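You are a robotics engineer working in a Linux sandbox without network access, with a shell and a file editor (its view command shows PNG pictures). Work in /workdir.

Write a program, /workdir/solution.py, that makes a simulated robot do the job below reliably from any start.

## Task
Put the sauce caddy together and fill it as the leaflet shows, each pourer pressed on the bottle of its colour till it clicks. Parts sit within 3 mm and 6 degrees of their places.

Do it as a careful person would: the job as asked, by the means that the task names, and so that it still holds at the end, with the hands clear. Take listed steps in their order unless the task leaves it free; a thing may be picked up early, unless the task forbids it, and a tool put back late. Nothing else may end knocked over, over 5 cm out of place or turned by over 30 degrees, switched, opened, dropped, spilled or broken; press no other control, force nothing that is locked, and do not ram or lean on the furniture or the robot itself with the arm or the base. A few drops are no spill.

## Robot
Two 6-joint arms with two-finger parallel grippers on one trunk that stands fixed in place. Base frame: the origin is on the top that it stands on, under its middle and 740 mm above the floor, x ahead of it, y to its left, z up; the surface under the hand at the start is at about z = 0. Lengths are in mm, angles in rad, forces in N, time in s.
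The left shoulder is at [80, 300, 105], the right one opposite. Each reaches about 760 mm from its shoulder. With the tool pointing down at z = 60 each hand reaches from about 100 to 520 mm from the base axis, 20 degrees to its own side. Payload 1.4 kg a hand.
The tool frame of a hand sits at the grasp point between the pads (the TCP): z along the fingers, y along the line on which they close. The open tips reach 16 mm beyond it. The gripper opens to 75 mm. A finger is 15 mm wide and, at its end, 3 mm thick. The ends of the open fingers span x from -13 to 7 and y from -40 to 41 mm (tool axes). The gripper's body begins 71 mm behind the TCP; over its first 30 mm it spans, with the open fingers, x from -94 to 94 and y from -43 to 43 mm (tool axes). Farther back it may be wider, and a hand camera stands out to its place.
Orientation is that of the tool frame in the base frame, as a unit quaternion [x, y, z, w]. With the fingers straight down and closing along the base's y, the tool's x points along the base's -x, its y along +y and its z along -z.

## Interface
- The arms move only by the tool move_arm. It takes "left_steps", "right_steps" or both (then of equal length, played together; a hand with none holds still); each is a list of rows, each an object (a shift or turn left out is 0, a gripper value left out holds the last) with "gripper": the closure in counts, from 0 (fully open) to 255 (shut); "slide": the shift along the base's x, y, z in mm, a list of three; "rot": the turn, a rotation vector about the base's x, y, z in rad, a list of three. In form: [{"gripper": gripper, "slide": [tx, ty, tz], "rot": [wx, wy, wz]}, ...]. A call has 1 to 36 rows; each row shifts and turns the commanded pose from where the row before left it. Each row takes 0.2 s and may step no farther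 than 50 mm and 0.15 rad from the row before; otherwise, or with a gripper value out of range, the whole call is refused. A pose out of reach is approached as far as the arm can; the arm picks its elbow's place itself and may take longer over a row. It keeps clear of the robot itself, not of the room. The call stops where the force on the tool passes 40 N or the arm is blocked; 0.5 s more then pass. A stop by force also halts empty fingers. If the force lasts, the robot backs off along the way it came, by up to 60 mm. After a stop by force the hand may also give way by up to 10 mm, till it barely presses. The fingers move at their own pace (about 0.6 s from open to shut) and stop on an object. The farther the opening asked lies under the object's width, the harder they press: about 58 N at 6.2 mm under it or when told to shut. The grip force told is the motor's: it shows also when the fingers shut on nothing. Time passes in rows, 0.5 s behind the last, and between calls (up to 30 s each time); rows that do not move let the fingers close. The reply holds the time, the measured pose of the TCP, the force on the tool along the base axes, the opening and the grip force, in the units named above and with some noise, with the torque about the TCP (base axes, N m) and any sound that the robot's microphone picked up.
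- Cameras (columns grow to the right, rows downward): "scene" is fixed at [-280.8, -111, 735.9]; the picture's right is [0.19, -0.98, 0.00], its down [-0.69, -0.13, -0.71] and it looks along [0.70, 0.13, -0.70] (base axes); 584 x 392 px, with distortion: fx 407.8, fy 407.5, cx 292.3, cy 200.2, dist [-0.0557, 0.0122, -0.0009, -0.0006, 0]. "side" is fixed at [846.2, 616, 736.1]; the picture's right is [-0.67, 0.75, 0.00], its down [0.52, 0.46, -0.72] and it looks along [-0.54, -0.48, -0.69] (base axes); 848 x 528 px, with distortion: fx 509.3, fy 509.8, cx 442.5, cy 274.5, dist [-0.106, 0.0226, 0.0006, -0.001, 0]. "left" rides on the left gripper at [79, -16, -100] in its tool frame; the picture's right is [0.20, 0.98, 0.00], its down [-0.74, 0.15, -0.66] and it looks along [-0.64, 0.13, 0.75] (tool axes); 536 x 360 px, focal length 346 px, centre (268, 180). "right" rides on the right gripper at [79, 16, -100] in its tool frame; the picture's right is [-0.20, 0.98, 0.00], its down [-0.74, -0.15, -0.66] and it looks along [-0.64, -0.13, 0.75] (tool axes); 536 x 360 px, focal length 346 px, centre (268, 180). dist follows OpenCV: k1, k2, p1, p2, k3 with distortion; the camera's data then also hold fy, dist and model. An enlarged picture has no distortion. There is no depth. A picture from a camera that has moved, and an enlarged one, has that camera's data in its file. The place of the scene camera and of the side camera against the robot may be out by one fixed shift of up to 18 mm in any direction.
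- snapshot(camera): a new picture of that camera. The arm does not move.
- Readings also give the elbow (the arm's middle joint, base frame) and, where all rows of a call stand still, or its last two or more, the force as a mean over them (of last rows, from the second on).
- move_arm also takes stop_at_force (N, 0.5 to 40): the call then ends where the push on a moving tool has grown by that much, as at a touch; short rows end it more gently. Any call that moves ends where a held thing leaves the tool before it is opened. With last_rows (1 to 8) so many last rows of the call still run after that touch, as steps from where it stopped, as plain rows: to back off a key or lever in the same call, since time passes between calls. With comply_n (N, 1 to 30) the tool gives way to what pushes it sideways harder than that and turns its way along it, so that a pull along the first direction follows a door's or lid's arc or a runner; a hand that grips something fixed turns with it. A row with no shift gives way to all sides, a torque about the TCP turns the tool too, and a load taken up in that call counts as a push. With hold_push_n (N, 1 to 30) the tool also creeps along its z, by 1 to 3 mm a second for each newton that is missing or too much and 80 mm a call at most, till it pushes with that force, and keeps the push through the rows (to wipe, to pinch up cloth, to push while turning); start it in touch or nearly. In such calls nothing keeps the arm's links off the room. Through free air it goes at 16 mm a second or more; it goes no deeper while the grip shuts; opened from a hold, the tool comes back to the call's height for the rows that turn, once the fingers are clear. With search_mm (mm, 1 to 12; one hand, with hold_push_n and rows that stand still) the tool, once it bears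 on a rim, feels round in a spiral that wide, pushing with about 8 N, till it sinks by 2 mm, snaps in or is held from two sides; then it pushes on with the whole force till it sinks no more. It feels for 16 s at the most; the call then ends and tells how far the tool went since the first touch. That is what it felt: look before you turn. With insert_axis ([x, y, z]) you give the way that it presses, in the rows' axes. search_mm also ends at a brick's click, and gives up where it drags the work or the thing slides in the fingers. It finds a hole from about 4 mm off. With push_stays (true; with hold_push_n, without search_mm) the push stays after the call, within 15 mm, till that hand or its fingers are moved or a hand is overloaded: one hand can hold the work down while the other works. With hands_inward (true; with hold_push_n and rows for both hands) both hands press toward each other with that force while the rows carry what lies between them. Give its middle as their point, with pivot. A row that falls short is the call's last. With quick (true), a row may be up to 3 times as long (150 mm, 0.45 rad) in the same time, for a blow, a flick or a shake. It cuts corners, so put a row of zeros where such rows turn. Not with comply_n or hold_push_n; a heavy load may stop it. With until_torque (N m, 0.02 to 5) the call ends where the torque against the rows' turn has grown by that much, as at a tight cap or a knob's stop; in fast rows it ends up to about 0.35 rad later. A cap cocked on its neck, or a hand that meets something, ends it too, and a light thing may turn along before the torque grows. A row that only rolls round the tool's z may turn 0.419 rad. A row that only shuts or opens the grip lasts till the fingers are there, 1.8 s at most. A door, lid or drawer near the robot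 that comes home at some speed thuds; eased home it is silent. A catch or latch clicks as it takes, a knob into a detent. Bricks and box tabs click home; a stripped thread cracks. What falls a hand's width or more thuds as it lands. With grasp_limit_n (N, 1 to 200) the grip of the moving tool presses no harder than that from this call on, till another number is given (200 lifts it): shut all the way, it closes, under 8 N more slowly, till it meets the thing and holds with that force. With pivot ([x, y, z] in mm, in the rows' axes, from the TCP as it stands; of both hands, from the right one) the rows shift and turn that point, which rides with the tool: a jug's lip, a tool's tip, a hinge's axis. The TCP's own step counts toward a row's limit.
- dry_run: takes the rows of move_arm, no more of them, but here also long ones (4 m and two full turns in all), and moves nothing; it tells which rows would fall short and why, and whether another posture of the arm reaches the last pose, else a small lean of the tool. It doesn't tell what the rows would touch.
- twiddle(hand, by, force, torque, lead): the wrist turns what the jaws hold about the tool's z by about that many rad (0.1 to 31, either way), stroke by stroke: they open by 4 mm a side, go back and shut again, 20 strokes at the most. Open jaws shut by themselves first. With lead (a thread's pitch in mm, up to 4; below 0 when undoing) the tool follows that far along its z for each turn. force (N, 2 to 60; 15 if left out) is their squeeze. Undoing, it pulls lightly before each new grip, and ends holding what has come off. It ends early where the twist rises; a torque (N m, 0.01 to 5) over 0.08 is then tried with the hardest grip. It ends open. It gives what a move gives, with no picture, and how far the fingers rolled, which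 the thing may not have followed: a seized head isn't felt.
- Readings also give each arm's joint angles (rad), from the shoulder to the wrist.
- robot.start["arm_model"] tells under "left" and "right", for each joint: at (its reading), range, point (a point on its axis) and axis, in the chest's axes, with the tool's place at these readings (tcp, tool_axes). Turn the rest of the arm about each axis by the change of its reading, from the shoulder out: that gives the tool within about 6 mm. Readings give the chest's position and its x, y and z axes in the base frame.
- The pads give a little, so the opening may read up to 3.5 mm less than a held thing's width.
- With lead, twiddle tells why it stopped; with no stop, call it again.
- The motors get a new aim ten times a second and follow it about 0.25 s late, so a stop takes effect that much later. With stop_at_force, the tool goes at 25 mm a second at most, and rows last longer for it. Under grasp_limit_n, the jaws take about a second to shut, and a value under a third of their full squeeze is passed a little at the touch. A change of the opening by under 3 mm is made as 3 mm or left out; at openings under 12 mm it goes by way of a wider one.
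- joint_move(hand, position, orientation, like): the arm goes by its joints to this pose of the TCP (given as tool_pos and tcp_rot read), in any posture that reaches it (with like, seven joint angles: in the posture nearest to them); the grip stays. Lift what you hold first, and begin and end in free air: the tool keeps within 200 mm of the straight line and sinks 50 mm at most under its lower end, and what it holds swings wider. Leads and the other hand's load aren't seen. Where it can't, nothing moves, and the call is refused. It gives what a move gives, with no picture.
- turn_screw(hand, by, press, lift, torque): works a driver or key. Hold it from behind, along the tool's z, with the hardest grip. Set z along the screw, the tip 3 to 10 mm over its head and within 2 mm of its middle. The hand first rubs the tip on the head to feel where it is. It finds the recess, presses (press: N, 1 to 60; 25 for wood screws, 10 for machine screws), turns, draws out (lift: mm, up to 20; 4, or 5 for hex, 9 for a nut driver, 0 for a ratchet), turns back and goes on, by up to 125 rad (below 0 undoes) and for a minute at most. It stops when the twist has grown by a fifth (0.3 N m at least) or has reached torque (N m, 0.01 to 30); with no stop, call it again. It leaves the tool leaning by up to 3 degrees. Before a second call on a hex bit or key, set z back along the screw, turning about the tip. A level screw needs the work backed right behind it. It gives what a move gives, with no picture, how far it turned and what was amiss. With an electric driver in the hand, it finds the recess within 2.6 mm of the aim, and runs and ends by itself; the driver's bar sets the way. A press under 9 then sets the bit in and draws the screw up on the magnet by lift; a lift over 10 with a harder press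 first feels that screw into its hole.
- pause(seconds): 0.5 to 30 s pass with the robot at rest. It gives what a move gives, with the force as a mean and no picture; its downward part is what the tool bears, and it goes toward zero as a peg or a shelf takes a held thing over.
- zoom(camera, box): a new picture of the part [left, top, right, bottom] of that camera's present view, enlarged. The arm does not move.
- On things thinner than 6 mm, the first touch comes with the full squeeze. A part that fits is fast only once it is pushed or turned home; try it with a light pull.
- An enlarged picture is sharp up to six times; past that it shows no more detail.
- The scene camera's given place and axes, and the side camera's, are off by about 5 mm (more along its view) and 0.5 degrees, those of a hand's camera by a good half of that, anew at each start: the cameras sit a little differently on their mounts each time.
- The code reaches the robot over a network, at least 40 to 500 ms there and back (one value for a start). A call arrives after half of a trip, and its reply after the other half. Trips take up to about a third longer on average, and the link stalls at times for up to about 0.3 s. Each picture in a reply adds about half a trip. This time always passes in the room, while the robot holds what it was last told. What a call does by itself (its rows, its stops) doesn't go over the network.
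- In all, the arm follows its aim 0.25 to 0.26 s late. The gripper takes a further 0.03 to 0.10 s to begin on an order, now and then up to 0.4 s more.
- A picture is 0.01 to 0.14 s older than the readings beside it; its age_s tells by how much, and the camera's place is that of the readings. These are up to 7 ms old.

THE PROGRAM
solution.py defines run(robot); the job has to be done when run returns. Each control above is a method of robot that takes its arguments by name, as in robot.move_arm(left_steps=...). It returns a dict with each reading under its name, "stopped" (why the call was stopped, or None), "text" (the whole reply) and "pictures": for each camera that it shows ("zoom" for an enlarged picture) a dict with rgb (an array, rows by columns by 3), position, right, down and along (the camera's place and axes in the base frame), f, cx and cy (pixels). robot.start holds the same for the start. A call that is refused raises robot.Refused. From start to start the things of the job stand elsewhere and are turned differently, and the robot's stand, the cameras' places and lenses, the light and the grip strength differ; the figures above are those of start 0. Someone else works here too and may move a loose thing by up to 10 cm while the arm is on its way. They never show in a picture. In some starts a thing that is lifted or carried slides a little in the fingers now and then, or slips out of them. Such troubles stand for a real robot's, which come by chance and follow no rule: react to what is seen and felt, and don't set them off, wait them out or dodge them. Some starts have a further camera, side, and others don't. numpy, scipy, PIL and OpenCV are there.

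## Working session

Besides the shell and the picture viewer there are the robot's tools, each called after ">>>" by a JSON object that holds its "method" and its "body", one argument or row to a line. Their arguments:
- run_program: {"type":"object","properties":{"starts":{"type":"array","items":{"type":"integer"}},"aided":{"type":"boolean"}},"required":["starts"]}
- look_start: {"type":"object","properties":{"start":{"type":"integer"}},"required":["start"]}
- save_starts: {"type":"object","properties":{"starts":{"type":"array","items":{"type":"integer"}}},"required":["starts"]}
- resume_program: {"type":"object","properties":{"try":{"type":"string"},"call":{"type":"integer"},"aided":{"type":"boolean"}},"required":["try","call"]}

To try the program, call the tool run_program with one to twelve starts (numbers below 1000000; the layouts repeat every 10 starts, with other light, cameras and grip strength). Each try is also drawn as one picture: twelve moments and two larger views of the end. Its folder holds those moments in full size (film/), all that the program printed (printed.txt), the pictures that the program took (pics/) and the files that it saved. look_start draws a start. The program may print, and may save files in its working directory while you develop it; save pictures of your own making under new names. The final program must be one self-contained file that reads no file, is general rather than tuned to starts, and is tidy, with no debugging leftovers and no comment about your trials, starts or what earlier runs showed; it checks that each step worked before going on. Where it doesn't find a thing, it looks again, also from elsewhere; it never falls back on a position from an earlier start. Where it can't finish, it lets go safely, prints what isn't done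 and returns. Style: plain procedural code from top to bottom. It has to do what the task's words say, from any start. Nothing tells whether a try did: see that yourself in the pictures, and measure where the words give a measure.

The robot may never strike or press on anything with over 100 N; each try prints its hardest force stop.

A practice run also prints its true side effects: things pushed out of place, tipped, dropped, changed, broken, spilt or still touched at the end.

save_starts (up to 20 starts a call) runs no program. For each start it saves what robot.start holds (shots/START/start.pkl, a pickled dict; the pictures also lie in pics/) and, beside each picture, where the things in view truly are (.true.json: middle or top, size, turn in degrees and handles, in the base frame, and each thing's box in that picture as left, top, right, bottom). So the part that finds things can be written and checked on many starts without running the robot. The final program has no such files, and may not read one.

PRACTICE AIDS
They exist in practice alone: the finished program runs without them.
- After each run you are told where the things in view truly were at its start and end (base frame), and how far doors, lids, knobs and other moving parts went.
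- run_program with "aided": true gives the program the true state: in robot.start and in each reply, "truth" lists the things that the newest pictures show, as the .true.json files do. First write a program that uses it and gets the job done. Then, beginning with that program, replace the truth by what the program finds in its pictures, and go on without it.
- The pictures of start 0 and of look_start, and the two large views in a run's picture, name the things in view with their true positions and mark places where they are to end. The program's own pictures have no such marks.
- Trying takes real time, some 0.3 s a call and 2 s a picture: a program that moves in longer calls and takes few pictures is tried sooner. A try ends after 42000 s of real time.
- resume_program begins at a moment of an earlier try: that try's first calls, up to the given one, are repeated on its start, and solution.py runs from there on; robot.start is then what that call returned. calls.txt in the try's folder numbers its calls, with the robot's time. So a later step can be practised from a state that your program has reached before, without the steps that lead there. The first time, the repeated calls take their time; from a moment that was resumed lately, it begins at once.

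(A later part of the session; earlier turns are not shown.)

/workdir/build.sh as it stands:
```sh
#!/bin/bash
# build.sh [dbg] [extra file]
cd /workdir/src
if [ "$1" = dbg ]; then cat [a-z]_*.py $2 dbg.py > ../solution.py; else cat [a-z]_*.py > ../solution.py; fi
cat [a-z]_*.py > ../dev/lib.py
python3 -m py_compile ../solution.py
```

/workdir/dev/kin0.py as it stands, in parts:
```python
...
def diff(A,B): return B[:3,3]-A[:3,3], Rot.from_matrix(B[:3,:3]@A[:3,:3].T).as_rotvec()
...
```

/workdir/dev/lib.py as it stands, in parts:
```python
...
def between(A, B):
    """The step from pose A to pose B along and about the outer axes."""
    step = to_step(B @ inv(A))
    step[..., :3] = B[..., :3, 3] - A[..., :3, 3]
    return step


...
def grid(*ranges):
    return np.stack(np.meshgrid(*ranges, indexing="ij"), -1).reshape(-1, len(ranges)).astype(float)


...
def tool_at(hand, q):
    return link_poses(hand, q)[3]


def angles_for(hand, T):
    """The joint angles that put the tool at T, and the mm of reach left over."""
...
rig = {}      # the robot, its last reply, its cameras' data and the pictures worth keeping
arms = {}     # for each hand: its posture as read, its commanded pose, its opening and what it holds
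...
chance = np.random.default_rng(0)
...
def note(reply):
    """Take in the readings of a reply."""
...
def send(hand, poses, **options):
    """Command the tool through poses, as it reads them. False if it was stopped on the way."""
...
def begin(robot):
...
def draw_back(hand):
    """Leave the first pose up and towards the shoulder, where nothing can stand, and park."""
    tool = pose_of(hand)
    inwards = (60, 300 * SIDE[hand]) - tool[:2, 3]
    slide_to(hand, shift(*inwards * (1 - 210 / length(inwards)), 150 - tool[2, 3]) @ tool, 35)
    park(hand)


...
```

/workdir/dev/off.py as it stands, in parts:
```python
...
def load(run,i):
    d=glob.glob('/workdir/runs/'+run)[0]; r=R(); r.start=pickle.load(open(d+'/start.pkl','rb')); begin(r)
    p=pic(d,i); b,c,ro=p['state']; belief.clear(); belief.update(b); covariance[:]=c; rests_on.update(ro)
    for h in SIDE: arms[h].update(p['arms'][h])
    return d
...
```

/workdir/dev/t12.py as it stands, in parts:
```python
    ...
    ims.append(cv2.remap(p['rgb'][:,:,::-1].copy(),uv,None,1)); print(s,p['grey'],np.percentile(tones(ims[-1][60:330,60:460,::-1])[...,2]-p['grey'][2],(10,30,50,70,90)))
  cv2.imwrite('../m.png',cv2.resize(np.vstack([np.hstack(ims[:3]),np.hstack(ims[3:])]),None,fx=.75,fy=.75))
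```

```bash
cd /workdir && sed -n 60,140p runs/010_start21/solution.py | cut -c1-220; python3 - <<'E'
import pickle
L=pickle.load(open('/workdir/runs/010_start21/log.pkl','rb')); print(len(L)); print(L[3])
E
```

```text
    def go(s,h,T,**k):
        q=ik(h,T); assert q is not None, T
        s.rows(h,jrows(h,s.cmd[h],q)+[{}],**k); s.cmd[h]=T
        d,w=diff(T,readT(s.o,h)); print(h,'go',T[:3,3],'err',d,np.degrees(w),'q err',np.degrees(readq(s.o,h)-q),'F',s.o[h+'_force'])
    def lin(s,h,d,n=1,**k):
        s.rows(h,[{'slide':(np.array(d)/n).tolist()}]*n+[{}],**k); s.cmd[h]=s.cmd[h].copy(); s.cmd[h][:3,3]+=d
        e,w=diff(s.cmd[h],readT(s.o,h)); print(h,'lin',d,'err',e,np.degrees(w),'F',s.o[h+'_force'],s.o['time'])
    def zoom(s,cam,P,R,tag=''):
        c=s.r.start['pictures'][cam]; H,W=c['rgb'].shape[:2]
        uv,z=projd(c,P); r=c['f']*R/z
        box=[int(max(0,uv[0]-r*W/H)),int(max(0,uv[1]-r)),int(min(W,uv[0]+r*W/H)),int(min(H,uv[1]+r))]
        try: p=s.r.zoom(camera=cam,box=box)['pictures']['zoom']
        except s.r.Refused as e: return
        s.log.append((tag,cam,p,{k:v for k,v in s.o.items() if k not in('pictures','text')}))
    def snap(s,cam,tag=''):
        o=s.r.snapshot(camera=cam); p=o['pictures'][cam]
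        s.log.append((tag,cam,p,{k:v for k,v in s.o.items() if k not in('pictures','text')}))
    def save(s):
        pickle.dump((s.r.start.get('truth'),s.log),open('log.pkl','wb'))
def rots(axis,a):
    c,s=np.cos(a),np.sin(a); R=np.zeros(np.shape(a)+(3,3)); i,j=(axis+1)%3,(axis+2)%3
    R[...,axis,axis]=1;R[...,i,i]=c;R[...,j,j]=c;R[...,j,i]=s;R[...,i,j]=-s; return R
def chain(h,Q):
    s=SIDE[h]; R0=rots(2,-s*Q[:,0]); p1=np.array([60,300*s,105.])+20*R0[:,:,0]
    R1=R0@rots(1,Q[:,1]); p2=p1+L1*R1[:,:,2]
    R2=R1@rots(1,Q[:,2]); p3=p2+R2@[-60,0,245.]
    R3=R2@rots(1,Q[:,3]); p4=p3+L4*R3[:,:,2]
    R5=R3@rots(0,-s*(Q[:,4]-np.pi/2))@rots(2,-s*Q[:,5])
    return [(R1,p1),(R2,p2),(R3,p3),(R5,p4+R5@[X6,0,L6])]
LINKS=[np.array([[0,0,z,44] for z in (60,110,160,210,264)],float),
       np.array([[-45,0,20,46]]+[[-60,0,z,40] for z in (65,110,155,200)]+[[-60,0,245,46]],float),
       np.array([[0,0,37,38],[0,0,74,38],[-32,0,74,36],[-62,0,74,38]],float)]
def hand_balls(h,w):
    B=[]
    for z in (14,8,1,-7,-16,-26,-37,-49,-61):
        r=np.interp(-z,[-16,0,20,40,60],[1.6,3,5.5,9,13]); lo=np.interp(-z,[-16,0,20,40,55,62],[-6,-20,-37,-57,-80,-97])+r
        for x in np.linspace(7-r,lo,int((7-r-lo)/max(9,1.6*r))+2): B+=[[x,w/2+r,z,r],[x,-w/2-r,z,r]]
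    B+=[[x,y,-83,13] for x in (-84,-64,-44,-24,-6) for y in (-33,-11,11,33)]
    B+=[[-44,0,z,31] for z in (-108,-132)]+[[-80,0,-102,16]]
    B+=[[x,-SIDE[h]*x*.2,-108,8] for x in (-5,10,25,40,55,68)]+[[86,-18*SIDE[h],-108,19]]
    return np.array(B)
def balls(h,Q,hb):
    F=chain(h,Q); L=LINKS+[hb]
    return np.concatenate([p[:,None]+b[:,:3]@R.transpose(0,2,1) for (R,p),b in zip(F,L)],1),np.concatenate([b[:,3] for b in L])
def sdf(P,ob):
    kind,T,hs=ob; L=(P-T[:3,3])@T[:3,:3]
    d=abs(L)-hs if kind=='box' else np.stack([np.hypot(L[...,0],L[...,1])-hs[0],abs(L[...,2])-hs[2]],-1)
    return np.linalg.norm(np.maximum(d,0),axis=-1)+np.minimum(d.max(-1),0)
def clearance(h,Q,hb,obs):
    P,r=balls(h,np.atleast_2d(Q),hb); d=P[...,2]-r
    for ob in obs: d=np.minimum(d,sdf(P,ob)-r)
    return d.min(1)
def truth_obs(Tr,skip=()):
    O=[('cyl',pose(np.eye(3),[0,0,40]),np.array([48,48,45.])),('cyl',pose(ry(-.31),[-85,0,330]),np.array([24,24,300.])),('box',pose(np.eye(3),[0,-950,0]),np.array([2000,500,2000.]))]
    for t in Tr:
        if t['name'] in skip: continue
        T=pose(rz(np.radians(t['yaw'])),t['centre']); hs=np.array(t['size'])/2
        if t['name']=='leaflet':
            T[2,3]=0; O+=[('box',T@pose(rx(-np.pi/6),[0,-96,0])@pose(np.eye(3),[0,30,153]),np.array([210,30,153.])),('box',T@pose(np.eye(3),[0,596,0]),np.array([2000,500,2000.]))]
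        elif t['name']=='handle board':
            O+=[('box',T,np.array([45,3,75.])),('box',T@pose(np.eye(3),[0,0,-55]),np.array([88,3,20.]))]
        else: O.append(('cyl' if hs[0]==hs[1] else 'box',T,hs))
    return O
def plan(h,q0,q1,ok,rng=np.random.default_rng(0)):
    def free(a,b): return ok(np.linspace(a,b,int(abs(b-a).max()/.03)+2)[1:]).all()
    if free(q0,q1): return [q1]
    for k in range(400):
        m=(q0+q1)/2+rng.normal(size=6)*min(.15+k*.005,.7)+[0,-.3,0,-.2,0,0]
        if (m>QLO+.1).all() and (m<QHI-.1).all() and ok(m[None])[0] and free(q0,m) and free(m,q1): return [m,q1]
CAM={h:pose(np.linalg.svd(M)[0]@np.linalg.svd(M)[2],[79,-16*s,-100]) for h,s in SIDE.items() for M in [np.array([[.203*s,.979,0],[-.739,.153*s,-.656],[-.642,.133*s,.755]]).T]}
def run(robot):
    x=X(robot); Tr=robot.start['truth']; O=truth_obs(Tr); rng=np.random.default_rng(1); D=[]
    def rec(tag,q): D.append((tag,h,q.copy(),readq(x.o,h),np.array(x.o[h+'_force']),x.o['time'],x.o.get(h+'_mean force')))
    def goq(q,tag,still=0):
        T=fk(h,q); x.rows(h,jrows(h,x.cmd[h],q)+[{}]*still); x.cmd[h]=T; rec(tag,q)
    for h in ('right','left'):
        x.lin(h,[-40,0,10],2)
        q0=np.array([.15 if h=='right' else -.2,-.1,1.3,1.1,1.57,0]); goq(q0,'init')
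        if h=='right': continue
        for k in range(14):
            q=q0+rng.uniform(-1,1,6)*[.2,.35,.2,.3,.5,.8]+[0,.25,0,0,0,0]
72
('pause', 'left', array([-0.06891896,  0.0864394 ,  1.31983748,  0.81653547,  1.82351311,
        0.0610293 ]), array([-0.07 ,  0.091,  1.311,  0.826,  1.82 ,  0.063]), array([-1.7, -0.1, -1.5]), 12.1, [-1.69, 0.14, -1.2])
```

```bash
cd /workdir && cat > src/extra_servo.py <<'E'
def run(robot):
    begin(robot)
    D = []
    hand = 'left'
    draw_back(hand)
    arm = arms[hand]
    q0 = np.array([-0.4, -0.1, 1.3, 1.0, 1.57, 0])
    q = angles_for(hand, arm['aim'])[0]
    def go(goal, n, tag):
        start = angles_for(hand, arm['aim'])[0]
        send(hand, list(tool_at(hand, np.linspace(start, goal, n + 1)[1:])))
        rec(tag)
    def rec(tag):
        r = rig['reply']
        D.append((tag, angles_for(hand, arm['aim'])[0], arm['q'].copy(), np.delete(r[hand + '_joint angles'], 2), np.array(r[hand + '_force']), np.array(r[hand + '_wrist_torque']), r['time'], r[hand + '_tcp_rot']))
    go(q0, 8, 'init')
    q = q0.copy()
    for size in (0.002, 0.006):
        for s in (1, -1, 1):
            for k in range(12 if size < 0.005 else 8):
                q = q + s * size * np.array([1, 1, -1, 1, 1, 1])
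                go(q, 1, 'ramp')
    for k in range(4):
        note(robot.pause(seconds=2)); rec('pause')
    for k in range(70):
        size = chance.choice([0.002, 0.005, 0.012, 0.03])
        q = q + size * chance.normal(size=6) - 0.1 * (q - q0)
        go(q, 1 + int(size > 0.02), 'rand')
        if k % 10 == 9:
            go(q, 1, 'still'); go(q, 1, 'still')
    pickle.dump(D, open('servo.pkl', 'wb'))
E
./build.sh dbg extra_servo.py
```

```text
(no output)
```

>>> {"method": "run_program", "body": {
  "starts": [42,40,51],
  "aided": true
}}

```text
start 42: the program ran to its end; ended at 191 s after 151 calls; force stops 0; side effects: none; picture: runs/016_start42/film.png
truly, at the start (base frame, mm): caddy middle [334.0, 119.0, 23.0], turned 121.0 degrees; divider middle [508.0, 488.0, 25.0], turned -153.0 degrees; divider middle [535.0, 435.0, 25.0], turned -153.0 degrees; handle board middle [562.0, 381.0, 80.0], turned -153.0 degrees; soy bottle middle [436.0, 13.0, 52.0], turned 124.0 degrees; vinegar bottle middle [53.0, -70.0, 52.0], turned -40.0 degrees; oil bottle middle [455.0, 277.0, 52.0], turned 172.0 degrees; chilli pot middle [246.0, 28.0, 39.0], turned 139.0 degrees; pepper shaker middle [178.0, -92.0, 39.0], turned 116.0 degrees; toothpick pot middle [255.0, 328.0, 35.0], turned 64.0 degrees; red pourer middle [158.0, -10.0, 15.0], turned -81.0 degrees; blue pourer middle [348.0, 323.0, 15.0], turned 151.0 degrees; yellow pourer middle [351.0, -93.0, 15.0], turned 53.0 degrees; leaflet middle [567.0, -70.0, 133.0], turned -137.0 degrees; divider holder middle [535.0, 435.0, 9.0], turned -153.0 degrees
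truly, at the end (base frame, mm): caddy middle [334.0, 119.0, 23.0], turned 121.0 degrees; divider middle [508.0, 488.0, 25.0], turned -153.0 degrees; divider middle [535.0, 435.0, 25.0], turned -153.0 degrees; handle board middle [562.0, 381.0, 80.0], turned -153.0 degrees; soy bottle middle [436.0, 13.0, 52.0], turned 124.0 degrees; vinegar bottle middle [53.0, -70.0, 52.0], turned -40.0 degrees; oil bottle middle [455.0, 277.0, 52.0], turned 172.0 degrees; chilli pot middle [246.0, 28.0, 39.0], turned 139.0 degrees; pepper shaker middle [178.0, -92.0, 39.0], turned 116.0 degrees; toothpick pot middle [255.0, 328.0, 35.0], turned 64.0 degrees; red pourer middle [158.0, -10.0, 15.0], turned -81.0 degrees; blue pourer middle [348.0, 323.0, 15.0], turned 151.0 degrees; yellow pourer middle [351.0, -93.0, 15.0], turned 53.0 degrees; leaflet middle [567.0, -70.0, 133.0], turned -137.0 degrees; divider holder middle [535.0, 435.0, 9.0], turned -153.0 degrees

start 40: the program ran to its end; ended at 155 s after 151 calls; force stops 0; side effects: none; picture: runs/016_start40/film.png
truly, at the start (base frame, mm): caddy middle [515.0, 100.0, 23.0], turned 48.0 degrees; divider middle [514.0, 443.0, 25.0], turned -157.0 degrees; divider middle [537.0, 388.0, 25.0], turned -157.0 degrees; handle board middle [560.0, 333.0, 80.0], turned -157.0 degrees; soy bottle middle [426.0, -61.0, 52.0], turned 59.0 degrees; vinegar bottle middle [196.0, -35.0, 52.0], turned 80.0 degrees; oil bottle middle [136.0, -142.0, 52.0], turned -58.0 degrees; chilli pot middle [23.0, 153.0, 39.0], turned -118.0 degrees; pepper shaker middle [165.0, 55.0, 39.0], turned -43.0 degrees; toothpick pot middle [301.0, 27.0, 35.0], turned -32.0 degrees; red pourer middle [290.0, 288.0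, 15.0], turned -61.0 degrees; blue pourer middle [153.0, 206.0, 15.0], turned -45.0 degrees; yellow pourer middle [342.0, -16.0, 15.0], turned -40.0 degrees; divider holder middle [537.0, 388.0, 9.0], turned -157.0 degrees; leaflet middle [610.0, -106.0, 133.0], turned -135.0 degrees
truly, at the end (base frame, mm): caddy middle [515.0, 100.0, 23.0], turned 48.0 degrees; divider middle [514.0, 443.0, 25.0], turned -157.0 degrees; divider middle [537.0, 388.0, 25.0], turned -157.0 degrees; handle board middle [560.0, 333.0, 80.0], turned -157.0 degrees; soy bottle middle [426.0, -61.0, 52.0], turned 59.0 degrees; vinegar bottle middle [196.0, -35.0, 52.0], turned 80.0 degrees; oil bottle middle [136.0, -142.0, 52.0], turned -58.0 degrees; chilli pot middle [23.0, 153.0, 39.0], turned -118.0 degrees; pepper shaker middle [165.0, 55.0, 39.0], turned -43.0 degrees; toothpick pot middle [301.0, 27.0, 35.0], turned -32.0 degrees; red pourer middle [290.0, 288.0, 15.0], turned -61.0 degrees; blue pourer middle [153.0, 206.0, 15.0], turned -45.0 degrees; yellow pourer middle [342.0, -16.0, 15.0], turned -40.0 degrees; leaflet middle [610.0, -106.0, 133.0], turned -135.0 degrees; divider holder middle [537.0, 388.0, 9.0], turned -157.0 degrees

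start 51: the program ran to its end; ended at 142 s after 151 calls; force stops 0; side effects: none; picture: runs/016_start51/film.png
truly, at the start (base frame, mm): caddy middle [453.0, -60.0, 23.0], turned 30.0 degrees; divider middle [747.0, -49.0, 25.0], turned 166.0 degrees; divider middle [732.0, -108.0, 25.0], turned 166.0 degrees; handle board middle [717.0, -166.0, 80.0], turned 166.0 degrees; soy bottle middle [89.0, -8.0, 52.0], turned -177.0 degrees; vinegar bottle middle [249.0, 49.0, 52.0], turned -118.0 degrees; oil bottle middle [201.0, -106.0, 52.0], turned -159.0 degrees; chilli pot middle [273.0, -204.0, 39.0], turned -128.0 degrees; pepper shaker middle [365.0, 96.0, 39.0], turned 12.0 degrees; toothpick pot middle [71.0, -101.0, 35.0], turned -26.0 degrees; red pourer middle [272.0, 159.0, 15.0], turned 152.0 degrees; blue pourer middle [544.0, 77.0, 15.0], turned 118.0 degrees; yellow pourer middle [272.0, -36.0, 15.0], turned 123.0 degrees; leaflet middle [514.0, -360.0, 133.0], turned -178.0 degrees; divider holder middle [732.0, -108.0, 9.0], turned 166.0 degrees
truly, at the end (base frame, mm): caddy middle [453.0, -60.0, 23.0], turned 30.0 degrees; divider middle [747.0, -49.0, 25.0], turned 166.0 degrees; divider middle [732.0, -108.0, 25.0], turned 166.0 degrees; handle board middle [717.0, -166.0, 80.0], turned 166.0 degrees; soy bottle middle [89.0, -8.0, 52.0], turned -177.0 degrees; vinegar bottle middle [249.0, 49.0, 52.0], turned -118.0 degrees; oil bottle middle [201.0, -106.0, 52.0], turned -159.0 degrees; chilli pot middle [273.0, -204.0, 39.0], turned -128.0 degrees; pepper shaker middle [365.0, 96.0, 39.0], turned 12.0 degrees; toothpick pot middle [71.0, -101.0, 35.0], turned -26.0 degrees; red pourer middle [272.0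, 159.0, 15.0], turned 152.0 degrees; blue pourer middle [544.0, 77.0, 15.0], turned 118.0 degrees; yellow pourer middle [272.0, -36.0, 15.0], turned 123.0 degrees; leaflet middle [514.0, -360.0, 133.0], turned -178.0 degrees; divider holder middle [732.0, -108.0, 9.0], turned 166.0 degrees
```

```bash
cd /workdir/dev && cat > t24.py <<'E'
from off import *
import matplotlib; matplotlib.use('Agg'); import matplotlib.pyplot as plt
fig,ax=plt.subplots(6,3,figsize=(18,11))
for c,s in enumerate((42,40,51)):
    D=pickle.load(open('../runs/016_start%d/servo.pkl'%s,'rb'))
    cmd=np.array([d[1] for d in D]); rd=np.array([d[2] for d in D]); jr=np.array([d[3] for d in D])
    for j in range(6):
        ax[j,c].plot((cmd-rd)[:,j]*1000,'.-'); ax[j,c].plot(np.clip(np.r_[0,np.diff(rd[:,j])]*1000,-12,12),'r.',ms=3); ax[j,c].grid()
plt.tight_layout(); plt.savefig('../m.png',dpi=85)
E
python3 t24.py
```

```text
Traceback (most recent call last):
  File "/workdir/dev/t24.py", line 2, in <module>
    import matplotlib; matplotlib.use('Agg'); import matplotlib.pyplot as plt
    ^^^^^^^^^^^^^^^^^
ModuleNotFoundError: No module named 'matplotlib'
```

```bash
cd /workdir/dev && cat > t24.py <<'E'
from off import *
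import sys
np.set_printoptions(precision=1,suppress=True,linewidth=200,formatter={'float':lambda x:'%5.1f'%x})
D=pickle.load(open('../runs/016_start%s/servo.pkl'%sys.argv[1],'rb'))
cmd=np.array([d[1] for d in D]); rd=np.array([d[2] for d in D]); jr=np.array([d[3] for d in D])
for i in list(range(1,int(sys.argv[2]))):
    print('%-5s'%D[i][0],'dc',(cmd[i]-cmd[i-1])*1000,'dr',(rd[i]-rd[i-1])*1000,'e',(cmd[i]-rd[i])*1000)
E
python3 t24.py 42 90 | awk 'NR<=26 || NR>=58'
```

```text
ramp  dc [  2.0   2.0  -2.0   2.0   2.0   2.0] dr [ -0.0   1.1  -0.7   1.6  -0.0   0.0] e [  2.6   5.7  -3.6   3.9   2.7   3.8]
ramp  dc [  2.0   2.0  -2.0   2.0   2.0   2.0] dr [  3.1   1.5   0.5   0.0   2.0   0.0] e [  1.5   6.3  -6.1   5.8   2.6   5.7]
ramp  dc [  2.0   2.0  -2.0   2.0   2.0   2.0] dr [  0.8   4.7  -2.5   1.8   1.0  10.3] e [  2.8   3.5  -5.6   6.0   3.6  -2.5]
ramp  dc [  2.0   2.0  -2.0   2.0   2.0   2.0] dr [  0.4   0.1  -0.6   0.5   0.3   0.2] e [  4.4   5.4  -7.0   7.5   5.3  -0.8]
ramp  dc [  2.0   2.0  -2.0   2.0   2.0   2.0] dr [  4.7  -0.9   3.4  -4.5   4.3   4.0] e [  1.8   8.3 -12.3  14.0   3.0  -2.7]
ramp  dc [  2.0   2.0  -2.0   2.0   2.0   2.0] dr [  3.3   9.8 -15.2  15.5   3.4  -2.4] e [  0.5   0.5   0.9   0.6   1.6   1.7]
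ramp  dc [  2.0   2.0  -2.0   2.0   2.0   2.0] dr [ -0.4  -0.6   2.0  -1.4  -0.3  -0.2] e [  2.8   3.2  -3.1   3.9   3.9   3.9]
ramp  dc [  2.0   2.0  -2.0   2.0   2.0   2.0] dr [  0.9  -1.8   2.7  -2.9   0.7   0.5] e [  4.0   7.0  -7.8   8.9   5.2   5.4]
ramp  dc [  2.0   2.0  -2.0   2.0   2.0   2.0] dr [  3.6   4.6  -3.4   2.8   3.5  11.3] e [  2.4   4.4  -6.4   8.0   3.7  -4.0]
ramp  dc [  2.0   2.0  -2.0   2.0   2.0   2.0] dr [  0.8   5.9  -8.3   7.4  -1.0  -2.7] e [  3.6   0.5  -0.1   2.6   6.7   0.8]
ramp  dc [  2.0   2.0  -2.0   2.0   2.0   2.0] dr [  3.5  -1.4   2.7  -1.3   3.6  -0.3] e [  2.1   3.9  -4.8   6.0   5.1   3.1]
ramp  dc [  2.0   2.0  -2.0   2.0   2.0   2.0] dr [  0.8   1.2  -0.7   1.5   0.7   0.5] e [  3.3   4.7  -6.1   6.4   6.4   4.6]
ramp  dc [ -2.0  -2.0   2.0  -2.0  -2.0  -2.0] dr [  0.4  -0.1   0.1   0.0   0.3   0.2] e [  0.9   2.8  -4.2   4.4   4.1   2.3]
ramp  dc [ -2.0  -2.0   2.0  -2.0  -2.0  -2.0] dr [ -2.6   1.8  -3.2   3.4  -2.5  -0.4] e [  1.5  -1.0   1.0  -1.0   4.6   0.7]
ramp  dc [ -2.0  -2.0   2.0  -2.0  -2.0  -2.0] dr [  1.4  -1.5   2.5  -2.9   3.1   0.8] e [ -1.9  -1.5   0.5  -0.1  -0.5  -2.1]
ramp  dc [ -2.0  -2.0   2.0  -2.0  -2.0  -2.0] dr [ -2.5   1.3  -4.4   1.1  -0.4  -0.3] e [ -1.4  -4.7   6.9  -3.2  -2.1  -3.8]
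ramp  dc [ -2.0  -2.0   2.0  -2.0  -2.0  -2.0] dr [ -2.2   1.4  -1.4   2.0  -2.1  -2.1] e [ -1.2  -8.1  10.3  -7.2  -2.0  -3.7]
ramp  dc [ -2.0  -2.0   2.0  -2.0  -2.0  -2.0] dr [ -0.8  -8.5  12.4  -9.9   1.4  -3.5] e [ -2.4  -1.7  -0.1   0.7  -5.3  -2.3]
ramp  dc [ -2.0  -2.0   2.0  -2.0  -2.0  -2.0] dr [ -0.5   1.0  -6.4   1.4   0.4   0.3] e [ -3.9  -4.7   8.3  -2.6  -7.7  -4.5]
ramp  dc [ -2.0  -2.0   2.0  -2.0  -2.0  -2.0] dr [ -3.2  -0.4   0.3   0.1  -1.3  -1.5] e [ -2.7  -6.3  10.0  -4.7  -8.4  -5.0]
ramp  dc [ -2.0  -2.0   2.0  -2.0  -2.0  -2.0] dr [ -6.3  -7.0  13.2 -10.3 -13.1  -2.8] e [  1.6  -1.3  -1.3   3.6   2.7  -4.2]
ramp  dc [ -2.0  -2.0   2.0  -2.0  -2.0  -2.0] dr [  1.3  -0.3  -2.9   4.3   4.5  -1.4] e [ -1.7  -3.0   3.7  -2.7  -3.8  -4.8]
ramp  dc [ -2.0  -2.0   2.0  -2.0  -2.0  -2.0] dr [ -3.6  -1.2   0.8  -1.5  -1.7  -3.7] e [ -0.2  -3.8   4.9  -3.1  -4.1  -3.1]
ramp  dc [ -2.0  -2.0   2.0  -2.0  -2.0  -2.0] dr [ -0.7   2.4  -3.7   3.3  -0.6  -0.4] e [ -1.5  -8.2  10.6  -8.5  -5.6  -4.7]
ramp  dc [  2.0   2.0  -2.0   2.0   2.0   2.0] dr [  0.0   0.0   0.0   0.0   0.0   0.0] e [  0.5  -6.2   8.6  -6.5  -3.6  -2.7]
ramp  dc [  2.0   2.0  -2.0   2.0   2.0   2.0] dr [  5.1  -0.3   2.3  -1.1   2.9   0.6] e [ -2.6  -3.9   4.3  -3.4  -4.4  -1.3]
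ramp  dc [  6.0   6.0  -6.0   6.0   6.0   6.0] dr [  6.3  12.0 -16.9  15.0   8.0  10.8] e [  2.0  -1.5   2.2   2.3   3.0   1.0]
ramp  dc [  6.0   6.0  -6.0   6.0   6.0   6.0] dr [  4.5  -2.5  10.7  -3.1   4.2   3.0] e [  3.4   7.0 -14.5  11.4   4.8   4.0]
ramp  dc [  6.0   6.0  -6.0   6.0   6.0   6.0] dr [  6.0   2.4  -3.1   2.5   6.7   7.1] e [  3.4  10.6 -17.4  14.9   4.1   2.9]
pause dc [  0.0   0.0   0.0   0.0   0.0   0.0] dr [  0.0  -0.3   0.7  -0.5   0.0   0.0] e [  3.4  10.8 -18.1  15.4   4.1   2.9]
pause dc [  0.0   0.0   0.0   0.0   0.0   0.0] dr [  0.3  -0.1   0.1   0.0   0.3   0.2] e [  3.0  10.9 -18.2  15.3   3.8   2.7]
pause dc [  0.0   0.0   0.0   0.0   0.0   0.0] dr [  0.1   0.4  -0.3  -0.0   0.1   0.1] e [  2.9  10.6 -17.9  15.3   3.7   2.6]
pause dc [  0.0   0.0   0.0   0.0   0.0   0.0] dr [  0.0   0.0   0.0   0.0   0.0   0.0] e [  2.9  10.6 -17.9  15.3   3.7   2.6]
rand  dc [-11.2  12.0  10.3 -23.3   3.6  31.9] dr [-10.5  22.4  -7.6  -5.7   3.2  27.0] e [  2.2   0.2   0.1  -2.2   4.2   7.5]
rand  dc [  5.3 -16.8  -9.0 -12.4  -7.1 -38.3] dr [  4.8 -15.4  -8.1 -14.6  -1.7 -27.4] e [  2.7  -1.3  -0.8   0.0  -1.2  -3.4]
rand  dc [-21.6 -15.5   0.5  -7.4  -1.9   5.9] dr [-21.1  -6.8 -10.7  -1.4  -4.5  -0.8] e [  2.3 -10.0  10.4  -6.0   1.4   3.4]
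rand  dc [ -4.7  -2.4   5.7  -2.2  -4.9  -7.0] dr [ -4.1  -5.3   9.6  -6.3  -0.9  -0.7] e [  1.7  -7.1   6.5  -1.9  -2.5  -2.9]
rand  dc [ -8.6  -7.2   7.5  -7.7  -7.2  -7.3] dr [ -9.8 -12.1  16.2 -12.0 -10.6 -10.5] e [  2.9  -2.2  -2.1   2.5   0.9   0.3]
rand  dc [ 13.1   2.2  16.4 -21.5  -9.3  17.8] dr [ 13.9  -3.1  21.4 -23.2  -7.5  13.1] e [  2.1   3.1  -7.1   4.2  -1.0   5.0]
rand  dc [-19.5  13.7  20.2   9.6  -1.3 -11.3] dr [-20.1   8.1  28.4  -0.5  -3.9  -5.7] e [  2.6   8.7 -15.2  14.3   1.5  -0.7]
rand  dc [  4.8   4.0  11.0   5.9  -2.6 -12.4] dr [  9.2  12.0   0.2  13.8   5.1  -8.9] e [ -1.8   0.8  -4.4   6.4  -6.2  -4.2]
rand  dc [ 16.7 -44.9  12.8  11.6  16.8 -40.7] dr [  9.5 -46.7  15.6  10.2   6.2 -39.0] e [  5.4   2.6  -7.2   7.8   4.3  -5.8]
rand  dc [-24.5 -14.8 -35.4  49.7 -20.7   8.8] dr [-19.3 -15.4 -29.4  40.9 -12.2   4.8] e [  0.2   3.2 -13.2  16.7  -4.1  -1.8]
still dc [  0.0   0.0   0.0   0.0   0.0   0.0] dr [ -0.5  -0.5   0.9  -0.4  -0.4  -0.3] e [  0.8   3.7 -14.1  17.1  -3.7  -1.5]
still dc [  0.0   0.0   0.0   0.0   0.0   0.0] dr [  0.0   0.0   0.0   0.0   0.0   0.0] e [  0.8   3.7 -14.1  17.1  -3.7  -1.5]
rand  dc [ 45.3  39.4  22.2 -73.5  -2.2  18.6] dr [ 46.1  35.9  21.0 -68.9  -4.7  15.4] e [ -0.0   7.2 -12.9  12.5  -1.2   1.6]
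rand  dc [  5.3 -11.6  22.8 -15.9 -11.5   7.4] dr [  5.7  -2.3   9.8  -3.5  -8.2   6.8] e [ -0.4  -2.1   0.1   0.0  -4.4   2.2]
rand  dc [ 52.8   2.6 -20.3  -9.8 -35.1 -42.9] dr [ 49.5   0.4 -19.2 -12.1 -37.4 -34.3] e [  3.0   0.2  -0.9   2.3  -2.1  -6.4]
rand  dc [  6.4  14.2  39.6 -20.1  51.8  -8.9] dr [  5.5   9.9  44.9 -21.9  41.2 -11.1] e [  3.8   4.4  -6.3   4.1   8.5  -4.2]
rand  dc [-14.0  -6.2  -2.7   6.6  -3.7  -0.5] dr [-10.2  -5.0  -2.1   2.2   2.6  -4.5] e [ -0.0   3.2  -6.9   8.5   2.2  -0.2]
rand  dc [-52.0 -46.1  12.1  33.5  -8.6 -31.6] dr [-49.7 -37.1  -4.1  45.2  -1.8 -23.8] e [ -2.3  -5.8   9.3  -3.2  -4.6  -7.9]
rand  dc [-21.9  -8.0   3.3 -26.5   1.8  -3.1] dr [-23.8 -10.8   8.2 -25.4  -2.7 -11.5] e [ -0.4  -3.0   4.5  -4.3  -0.2   0.4]
rand  dc [ -3.8   1.0  -3.5   6.6  -6.8  11.3] dr [  0.1  -1.4  -0.1  -0.4   0.1  14.1] e [ -4.3  -0.6   1.1   2.7  -7.1  -2.4]
rand  dc [  6.1  15.2   5.3  12.6  -1.4 -14.1] dr [  4.2  15.6   5.3  10.2  -3.6 -10.5] e [ -2.4  -1.0   1.2   5.2  -4.8  -6.0]
rand  dc [ -4.9  -1.8  -7.5   1.7  -3.3   2.4] dr [ -7.2  -1.3  -2.6   1.9  -5.6  -0.9] e [ -0.0  -1.5  -3.7   5.0  -2.5  -2.7]
still dc [  0.0   0.0   0.0   0.0   0.0   0.0] dr [ -0.4   0.4  -0.8   0.4  -0.3  -0.2] e [  0.3  -1.9  -3.0   4.6  -2.2  -2.5]
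still dc [  0.0   0.0   0.0   0.0   0.0   0.0] dr [  0.0   0.0   0.0   0.0   0.0   0.0] e [  0.3  -1.9  -3.0   4.6  -2.2  -2.5]
rand  dc [ -3.6   0.6  -1.3   1.0   0.2   7.0] dr [ -2.6  -1.7   0.9  -0.2   0.7   4.0] e [ -0.7   0.5  -5.1   5.8  -2.8   0.5]
```

```bash
cd /workdir/dev && cat > t25.py <<'E'
from off import *
import sys
np.set_printoptions(precision=1,suppress=True,linewidth=200,formatter={'float':lambda x:'%5.1f'%x})
D=pickle.load(open('../runs/016_start%s/servo.pkl'%sys.argv[1],'rb'))
cmd=tool_at('left',np.array([d[1] for d in D])); rd=tool_at('left',np.array([d[2] for d in D]))
S=np.array([1,1,1,1000,1000,1000])
for i in list(range(int(sys.argv[2]),int(sys.argv[3]))):
    print('%-5s'%D[i][0],'dc',between(cmd[i-1],cmd[i])*S,'dr',between(rd[i-1],rd[i])*S,'e',between(rd[i],cmd[i])*S,'F',D[i][4])
E
python3 t25.py 42 1 16; python3 t25.py 42 50 84; echo; python3 t25.py 40 1 12;python3 t25.py 40 54 72
```

```text
ramp  dc [  0.3  -0.4  -0.3  -1.2   1.7   0.8] dr [  0.0   0.0  -0.4  -0.8   1.8  -0.0] e [  1.0  -0.3  -1.3  -3.7   5.0   1.8] F [ -0.5   0.0   0.6]
ramp  dc [  0.3  -0.4  -0.3  -1.2   1.7   0.8] dr [  0.6  -0.6  -0.7   0.3   2.3  -1.4] e [  0.7  -0.1  -0.9  -5.2   4.3   4.0] F [ -1.3   0.7   0.3]
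ramp  dc [  0.3  -0.4  -0.3  -1.2   1.7   0.8] dr [  1.0  -0.2  -1.0  -8.7   0.7   6.1] e [  0.1  -0.3  -0.2   2.3   5.3  -1.4] F [ -1.6  -0.2  -0.9]
ramp  dc [  0.3  -0.4  -0.3  -1.1   1.7   0.8] dr [  0.0  -0.1   0.1   0.0  -0.0  -0.0] e [  0.4  -0.6  -0.5   1.2   7.0  -0.6] F [ -1.5   0.3  -2.0]
ramp  dc [  0.3  -0.4  -0.3  -1.1   1.7   0.8] dr [  0.9  -0.9  -0.2   0.2  -2.1   1.2] e [ -0.2  -0.1  -0.6  -0.1  10.8  -1.0] F [  2.2   1.4   2.2]
ramp  dc [  0.3  -0.4  -0.3  -1.1   1.7   0.8] dr [  0.2  -0.5  -0.3  -0.1  10.8  -2.0] e [ -0.0   0.0  -0.6  -1.1   1.7   1.8] F [ -1.0   0.6  -1.5]
ramp  dc [  0.3  -0.4  -0.3  -1.1   1.7   0.8] dr [  0.0   0.1  -0.3  -0.0   0.0  -0.0] e [  0.3  -0.5  -0.6  -2.2   3.4   2.6] F [ -1.8  -0.9  -3.0]
ramp  dc [  0.3  -0.4  -0.3  -1.1   1.7   0.8] dr [  0.1  -0.2   0.1   0.8  -1.9   0.0] e [  0.6  -0.7  -1.0  -4.1   6.9   3.4] F [ -1.0  -0.3  -1.3]
ramp  dc [  0.3  -0.4  -0.3  -1.1   1.7   0.8] dr [  1.1  -0.9  -0.8  -8.0   0.9   6.0] e [ -0.2  -0.2  -0.5   2.7   7.6  -1.8] F [ -2.0   0.1  -4.5]
ramp  dc [  0.3  -0.4  -0.3  -1.1   1.7   0.8] dr [  0.4  -0.2  -0.2  -0.4   5.3  -3.2] e [ -0.2  -0.4  -0.6   2.1   4.0   2.2] F [ -1.0   0.1  -2.2]
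ramp  dc [  0.3  -0.4  -0.3  -1.1   1.7   0.8] dr [  0.1  -0.7  -0.3   2.2   0.9  -0.8] e [  0.0  -0.1  -0.5  -1.2   4.8   3.8] F [  0.3   1.5   2.4]
ramp  dc [  0.3  -0.4  -0.3  -1.1   1.7   0.8] dr [  0.1  -0.2  -0.4  -0.7   1.9  -0.0] e [  0.2  -0.3  -0.4  -1.6   4.7   4.6] F [  0.0   0.7   0.1]
ramp  dc [ -0.3   0.4   0.3   1.1  -1.7  -0.8] dr [  0.0  -0.1   0.0   0.0  -0.0  -0.0] e [ -0.1   0.2  -0.1  -0.5   3.0   3.8] F [  0.8   0.7   0.5]
ramp  dc [ -0.3   0.4   0.3   1.1  -1.7  -0.8] dr [ -0.3   0.5  -0.0  -1.9   1.4   0.4] e [ -0.1   0.1   0.1   2.4  -0.1   2.6] F [ -0.7  -0.4  -2.5]
ramp  dc [ -0.3   0.4   0.3   1.1  -1.7  -0.8] dr [  0.1   0.0   0.1   1.9  -1.4   1.6] e [ -0.6   0.5   0.3   1.7  -0.4   0.2] F [ -1.2  -0.5  -1.1]
ramp  dc [ -1.0   1.2   0.9   3.0  -5.0  -2.4] dr [ -1.5   1.2   0.0   3.9  -5.6  -7.0] e [  0.7  -0.6   0.9   1.1  -0.6  -3.6] F [  1.4   0.4   0.4]
ramp  dc [ -1.0   1.2   0.9   3.1  -5.0  -2.4] dr [ -0.6   1.5   1.5   2.4  -4.3  -0.6] e [  0.3  -0.9   0.2   1.8  -1.4  -5.4] F [  0.4  -0.6  -0.7]
ramp  dc [ -1.0   1.2   0.9   3.1  -5.0  -2.4] dr [ -1.6   0.8   0.5   4.4  -7.7  -4.8] e [  0.8  -0.5   0.6   0.5   1.3  -3.0] F [  2.7   0.9   2.7]
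ramp  dc [  1.0  -1.2  -0.9  -3.1   5.0   2.4] dr [  1.2  -1.2  -0.6  -0.8   1.7   1.4] e [  0.7  -0.5   0.3  -1.8   4.7  -2.0] F [ -1.2   0.2  -1.4]
ramp  dc [  1.0  -1.2  -0.9  -3.1   5.0   2.4] dr [  0.8  -0.9  -0.4  -4.0   8.1  -3.4] e [  0.9  -0.8  -0.1  -0.9   1.6   3.8] F [ -1.1   1.0  -1.9]
ramp  dc [  1.0  -1.2  -0.9  -3.0   5.0   2.4] dr [  1.1  -1.8  -1.8  -0.1   4.0   5.0] e [  0.8  -0.2   0.8  -3.7   2.7   1.3] F [  1.7   2.1   3.6]
ramp  dc [  1.0  -1.2  -0.9  -2.9   5.1   2.4] dr [  1.8  -0.8  -0.7  -9.7   2.2   6.4] e [ -0.1  -0.7   0.7   3.1   5.6  -2.8] F [ -1.0  -0.3  -2.4]
ramp  dc [  1.0  -1.2  -0.9  -2.8   5.1   2.4] dr [  1.5  -1.4  -0.0   3.9   4.7  -5.6] e [ -0.6  -0.5  -0.2  -3.6   5.9   5.2] F [ -1.1  -0.7  -1.4]
ramp  dc [  1.0  -1.3  -0.9  -2.7   5.1   2.4] dr [  1.1  -1.2  -0.4  -6.4   7.8   6.7] e [ -0.7  -0.5  -0.6   0.1   3.2   1.0] F [ -1.3  -0.9  -3.2]
ramp  dc [  1.0  -1.3  -0.9  -2.6   5.1   2.4] dr [ -0.0  -1.2  -2.5  -1.3   4.7   0.6] e [  0.3  -0.6   1.0  -1.2   3.5   2.8] F [  0.8   0.4   2.3]
ramp  dc [  1.0  -1.3  -0.8  -2.5   5.1   2.4] dr [  0.7  -1.3  -0.1  -1.6   1.0   3.7] e [  0.5  -0.6   0.3  -2.2   7.6   1.6] F [  0.2   1.1   1.1]
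pause dc [  0.0   0.0   0.0   0.0  -0.0   0.0] dr [  0.0   0.0  -0.1  -0.0  -0.0   0.0] e [  0.5  -0.6   0.4  -2.2   7.6   1.6] F [ -0.6  -0.5   0.6]
pause dc [  0.0   0.0   0.0   0.0  -0.0   0.0] dr [ -0.0  -0.1   0.0  -0.0   0.0   0.0] e [  0.5  -0.5   0.4  -2.2   7.6   1.6] F [  0.4   0.3  -0.3]
pause dc [  0.0   0.0   0.0   0.0  -0.0   0.0] dr [  0.1   0.0   0.0   0.0  -0.0   0.0] e [  0.4  -0.5   0.4  -2.2   7.6   1.6] F [ -0.3   0.3  -0.2]
pause dc [  0.0   0.0   0.0   0.0  -0.0   0.0] dr [  0.0   0.0   0.0  -0.0   0.0   0.0] e [  0.4  -0.5   0.4  -2.2   7.6   1.6] F [ -0.4   0.6  -0.3]
rand  dc [  5.1   5.4  -4.4 -19.7 -10.3  34.5] dr [  4.9   5.2  -4.3 -19.9   0.7  30.2] e [  0.6  -0.3   0.3  -2.0  -3.4   5.8] F [ -2.0  -2.6  -3.9]
rand  dc [ -0.6  -1.8  11.3  35.5 -25.2 -34.8] dr [ -0.1  -1.0  10.8  31.0 -27.4 -23.4] e [  0.1  -1.1   0.7   2.4  -1.1  -5.7] F [  2.7   0.0   2.6]
rand  dc [ -4.8   6.3   6.6   2.2 -23.4  23.6] dr [ -3.5   6.5   6.6   4.5 -18.4  17.0] e [ -1.2  -1.3   0.7   0.3  -6.0   0.9] F [ -1.1  -2.1  -2.8]
rand  dc [ -0.8   1.1  -0.9   2.0   2.3  -3.3] dr [ -0.9   1.2  -0.6   0.7  -1.9   3.0] e [ -1.1  -1.4   0.4   1.5  -1.8  -5.4] F [  0.6  -0.3   0.2]
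rand  dc [ -1.4   2.0   1.0   3.9  -6.0  -1.5] dr [ -2.0   1.8   0.3   4.6  -6.2  -5.0] e [ -0.5  -1.2   1.1   0.9  -1.6  -2.0] F [ -1.2  -0.7  -2.9]
rand  dc [  6.3  -5.4  -3.3 -17.2 -10.6 -10.1] dr [  5.2  -5.6  -3.0 -12.0 -10.6 -12.2] e [  0.6  -1.0   0.8  -4.3  -1.6   0.0] F [  3.0   1.2   3.7]
rand  dc [ -2.4   7.3 -14.1  -8.1  44.1  11.6] dr [ -2.0   7.0 -13.5 -11.0  34.6  13.6] e [  0.3  -0.7   0.2  -1.5   7.8  -1.8] F [  1.8   0.1   2.9]
rand  dc [ -0.1  -1.9  -6.5  -0.4  22.9 -14.7] dr [  0.8  -2.1  -6.6  -0.2  28.3 -10.8] e [ -0.7  -0.5   0.3  -1.8   2.4  -5.7] F [  0.6   0.7   1.3]
rand  dc [-11.1  -6.0   9.4  45.9  -2.4 -29.4] dr [-11.6  -5.3   9.2  38.7  -5.6 -29.3] e [ -0.1  -1.1   0.5   5.5   5.8  -5.7] F [  2.8   0.6   3.5]
rand  dc [-12.2   0.7  10.0 -18.1  -8.0  13.8] dr [-10.9   0.9   9.5  -9.1  -8.0  12.7] e [ -1.5  -1.3   1.0  -3.5   5.9  -4.6] F [  1.9  -1.1   3.2]
still dc [  0.0   0.0   0.0  -0.0   0.0   0.0] dr [ -0.1   0.1  -0.1  -0.0   0.0   0.0] e [ -1.4  -1.4   1.1  -3.5   5.9  -4.6] F [  0.2   0.8   0.3]
still dc [  0.0   0.0   0.0  -0.0   0.0   0.0] dr [  0.0   0.0   0.0  -0.0   0.0  -0.0] e [ -1.4  -1.4   1.1  -3.5   5.9  -4.6] F [  1.3  -1.1   0.7]
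rand  dc [ 26.5  -9.2 -10.0 -10.5 -17.4 -35.5] dr [ 25.2 -10.3  -9.1  -9.7 -17.1 -40.3] e [ -0.0  -0.3   0.2  -4.1   5.7   0.1] F [ -1.5  -0.7  -0.2]
rand  dc [  0.8  -4.2  -1.8 -10.6  -8.8  -9.8] dr [  1.0  -3.7  -2.3 -11.1   0.2  -8.1] e [ -0.2  -0.8   0.7  -3.6  -3.3  -1.8] F [  0.8   0.9   1.9]
rand  dc [ 10.1 -21.9   8.3  20.7 -22.1 -106.6] dr [  9.9 -21.5   9.1  13.9 -27.8 -100.0] e [ -0.0  -1.2  -0.1   3.4   2.5  -8.4] F [ -0.7   1.0  -2.0]
rand  dc [  2.9   7.6 -16.7  27.9  42.7  29.6] dr [  2.4   6.1 -17.0  23.4  41.0  20.8] e [  0.4   0.3   0.2   7.6   4.5   0.3] F [  0.9   0.0   1.7]
rand  dc [ -3.6   4.0   2.2  -1.2  -2.7  10.8] dr [ -2.6   4.0   2.3   6.3  -3.2   9.5] e [ -0.6   0.2   0.1   0.1   5.1   1.6] F [ -1.8  -0.7  -4.3]
rand  dc [-22.0  13.4   6.4  18.5   6.5  25.9] dr [-21.4  13.6   7.4  15.5   9.9  33.7] e [ -1.2   0.0  -1.0   3.0   1.7  -6.2] F [ -0.6  -0.7  -1.3]
rand  dc [ -0.3   8.9   5.9  13.9 -28.1  21.5] dr [ -1.4   8.9   4.9  16.5 -23.5  14.8] e [ -0.1   0.1   0.1   0.6  -2.9   0.5] F [  2.5   0.5   2.9]

ramp  dc [  0.3  -0.4  -0.3  -1.2   1.7   0.8] dr [ -0.0   0.1  -0.0  -0.0   0.0   0.0] e [  0.1  -0.5  -1.3  -0.7   0.8   3.4] F [ -0.8  -0.1  -1.7]
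ramp  dc [  0.3  -0.4  -0.3  -1.2   1.7   0.8] dr [  0.2  -0.7  -1.0  -0.0  -1.1  -0.2] e [  0.2  -0.2  -0.6  -1.8   3.6   4.4] F [  0.1  -0.3  -2.0]
ramp  dc [  0.3  -0.4  -0.3  -1.2   1.7   0.8] dr [  0.7  -1.0  -0.5  -0.8   0.8  -1.2] e [ -0.1   0.4  -0.4  -2.2   4.5   6.4] F [  0.3   0.0   1.5]
ramp  dc [  0.3  -0.4  -0.3  -1.1   1.7   0.8] dr [  0.8   0.6   0.6  -2.9   7.4   7.6] e [ -0.6  -0.6  -1.2  -0.4  -1.2  -0.4] F [ -1.4  -0.8  -1.9]
ramp  dc [  0.3  -0.4  -0.3  -1.1   1.7   0.8] dr [  0.1  -0.9  -0.6  -0.8   1.8  -2.0] e [ -0.4  -0.1  -0.9  -0.7  -1.4   2.4] F [  1.2   1.3   1.4]
ramp  dc [  0.3  -0.4  -0.3  -1.1   1.7   0.8] dr [  0.0   0.0   0.0  -0.0   0.0  -0.0] e [ -0.0  -0.5  -1.2  -1.9   0.3   3.2] F [  0.1   1.0   1.4]
ramp  dc [  0.3  -0.4  -0.3  -1.1   1.7   0.8] dr [  0.2  -0.5  -0.6  -1.1   1.7   0.8] e [  0.1  -0.4  -0.9  -1.8   0.3   3.2] F [  2.8   0.8   2.9]
ramp  dc [  0.3  -0.4  -0.3  -1.1   1.7   0.8] dr [  0.1   0.0  -0.7   0.0   0.0   0.0] e [  0.4  -0.8  -0.5  -2.9   1.9   4.0] F [  0.8   1.1   1.2]
ramp  dc [  0.3  -0.4  -0.3  -1.1   1.7   0.8] dr [  0.8  -1.1  -0.4   0.4   1.1   5.4] e [ -0.1  -0.1  -0.4  -4.5   2.5  -0.6] F [ -0.9   0.4  -0.9]
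ramp  dc [  0.3  -0.4  -0.3  -1.1   1.7   0.8] dr [  0.4  -0.3   0.0  -1.3   0.5   1.0] e [ -0.1  -0.2  -0.7  -4.3   3.7  -0.8] F [ -1.1  -0.5  -2.7]
ramp  dc [  0.3  -0.4  -0.3  -1.1   1.7   0.8] dr [  0.2   0.3   0.5  -5.9   0.8  -0.6] e [  0.0  -0.9  -1.4   0.6   4.5   0.6] F [ -0.7  -0.6  -1.2]
ramp  dc [  1.0  -1.2  -0.9  -3.1   5.0   2.4] dr [  1.1  -0.3  -0.2  -7.7   8.5   6.5] e [  0.4  -0.4  -1.8  -0.3   2.0  -0.8] F [ -1.6   0.3  -1.4]
ramp  dc [  1.0  -1.2  -0.9  -3.0   5.0   2.4] dr [  0.4  -1.9  -0.8  -0.4   3.0  -1.2] e [  1.0   0.3  -1.9  -2.9   4.1   2.8] F [ -0.4   1.2  -0.6]
ramp  dc [  1.0  -1.2  -0.9  -2.9   5.1   2.4] dr [  1.4  -1.1  -1.0  -7.0   6.5   5.3] e [  0.5   0.1  -1.7   1.2   2.6  -0.1] F [  0.3   0.5   2.0]
ramp  dc [  1.0  -1.2  -0.9  -2.8   5.1   2.4] dr [  0.5  -1.6  -0.5   0.1   2.0  -0.2] e [  1.0   0.5  -2.1  -1.7   5.7   2.6] F [ -0.3  -0.4  -0.6]
ramp  dc [  1.0  -1.3  -0.9  -2.7   5.1   2.4] dr [  1.8  -1.1  -1.8  -5.8   7.9   5.9] e [  0.2   0.4  -1.1   1.5   2.8  -0.9] F [ -2.6   0.2  -3.3]
ramp  dc [  1.0  -1.3  -0.9  -2.6   5.1   2.4] dr [  1.0  -1.4  -1.5   0.5   7.5  -0.3] e [  0.2   0.5  -0.5  -1.6   0.4   1.9] F [ -1.8   0.2  -3.6]
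ramp  dc [  1.0  -1.3  -0.8  -2.5   5.1   2.4] dr [  1.2  -1.3  -1.1  -6.9   6.4   4.2] e [ -0.1   0.5  -0.2   2.7  -1.0   0.1] F [ -0.4   0.4  -0.7]
pause dc [  0.0   0.0   0.0   0.0  -0.0   0.0] dr [  0.0   0.1  -0.0   0.0  -0.0   0.0] e [ -0.1   0.4  -0.2   2.7  -1.0   0.1] F [  0.3  -0.1  -1.1]
pause dc [  0.0   0.0   0.0   0.0  -0.0   0.0] dr [  0.0   0.0   0.0  -0.0  -0.0  -0.0] e [ -0.1   0.4  -0.2   2.7  -1.0   0.1] F [ -0.2  -0.3   0.2]
pause dc [  0.0   0.0   0.0   0.0  -0.0   0.0] dr [  0.0   0.0   0.0  -0.0  -0.0  -0.0] e [ -0.1   0.4  -0.2   2.7  -1.0   0.1] F [ -0.7   0.0  -0.2]
pause dc [  0.0   0.0   0.0   0.0  -0.0   0.0] dr [  0.0   0.0   0.0  -0.0  -0.0  -0.0] e [ -0.1   0.4  -0.2   2.7  -1.0   0.1] F [  0.2  -0.3  -0.8]
rand  dc [  5.1   5.4  -4.4 -19.7 -10.3  34.5] dr [  3.9   5.5  -4.5 -13.0  -6.4  33.1] e [  1.1   0.3  -0.1  -3.9  -4.8   1.5] F [  0.0  -0.7   2.0]
rand  dc [ -0.6  -1.8  11.3  35.5 -25.2 -34.8] dr [  0.5  -0.5   9.3  30.5 -21.7 -29.5] e [  0.0  -1.0   1.8   0.9  -8.3  -4.0] F [ -0.1  -1.0  -1.3]
rand  dc [ -4.8   6.3   6.6   2.2 -23.4  23.6] dr [ -5.2   5.5   8.3   3.7 -28.7  19.5] e [  0.4  -0.2   0.1  -0.5  -3.0   0.1] F [ -2.0  -0.6  -2.4]
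rand  dc [ -0.8   1.1  -0.9   2.0   2.3  -3.3] dr [ -0.5   1.0  -0.2   0.7  -0.7   1.2] e [  0.1  -0.1  -0.6   0.8   0.0  -4.4] F [  2.3   0.9   3.1]
rand  dc [ -1.4   2.0   1.0   3.9  -6.0  -1.5] dr [ -1.5   2.5   0.1  -0.1  -1.9   0.6] e [  0.2  -0.6   0.3   4.9  -4.1  -6.6] F [  0.8  -0.9   1.7]
rand  dc [  6.3  -5.4  -3.3 -17.2 -10.6 -10.1] dr [  4.4  -4.8  -2.9 -12.0 -10.4 -14.1] e [  2.1  -1.2  -0.1  -0.3  -4.3  -2.5] F [  2.0   0.6   3.6]
rand  dc [ -2.4   7.3 -14.1  -8.1  44.1  11.6] dr [ -0.6   6.0 -13.5 -12.2  38.5   9.8] e [  0.4   0.1  -0.7   3.7   1.3  -0.7] F [  1.1   1.1   1.9]
```

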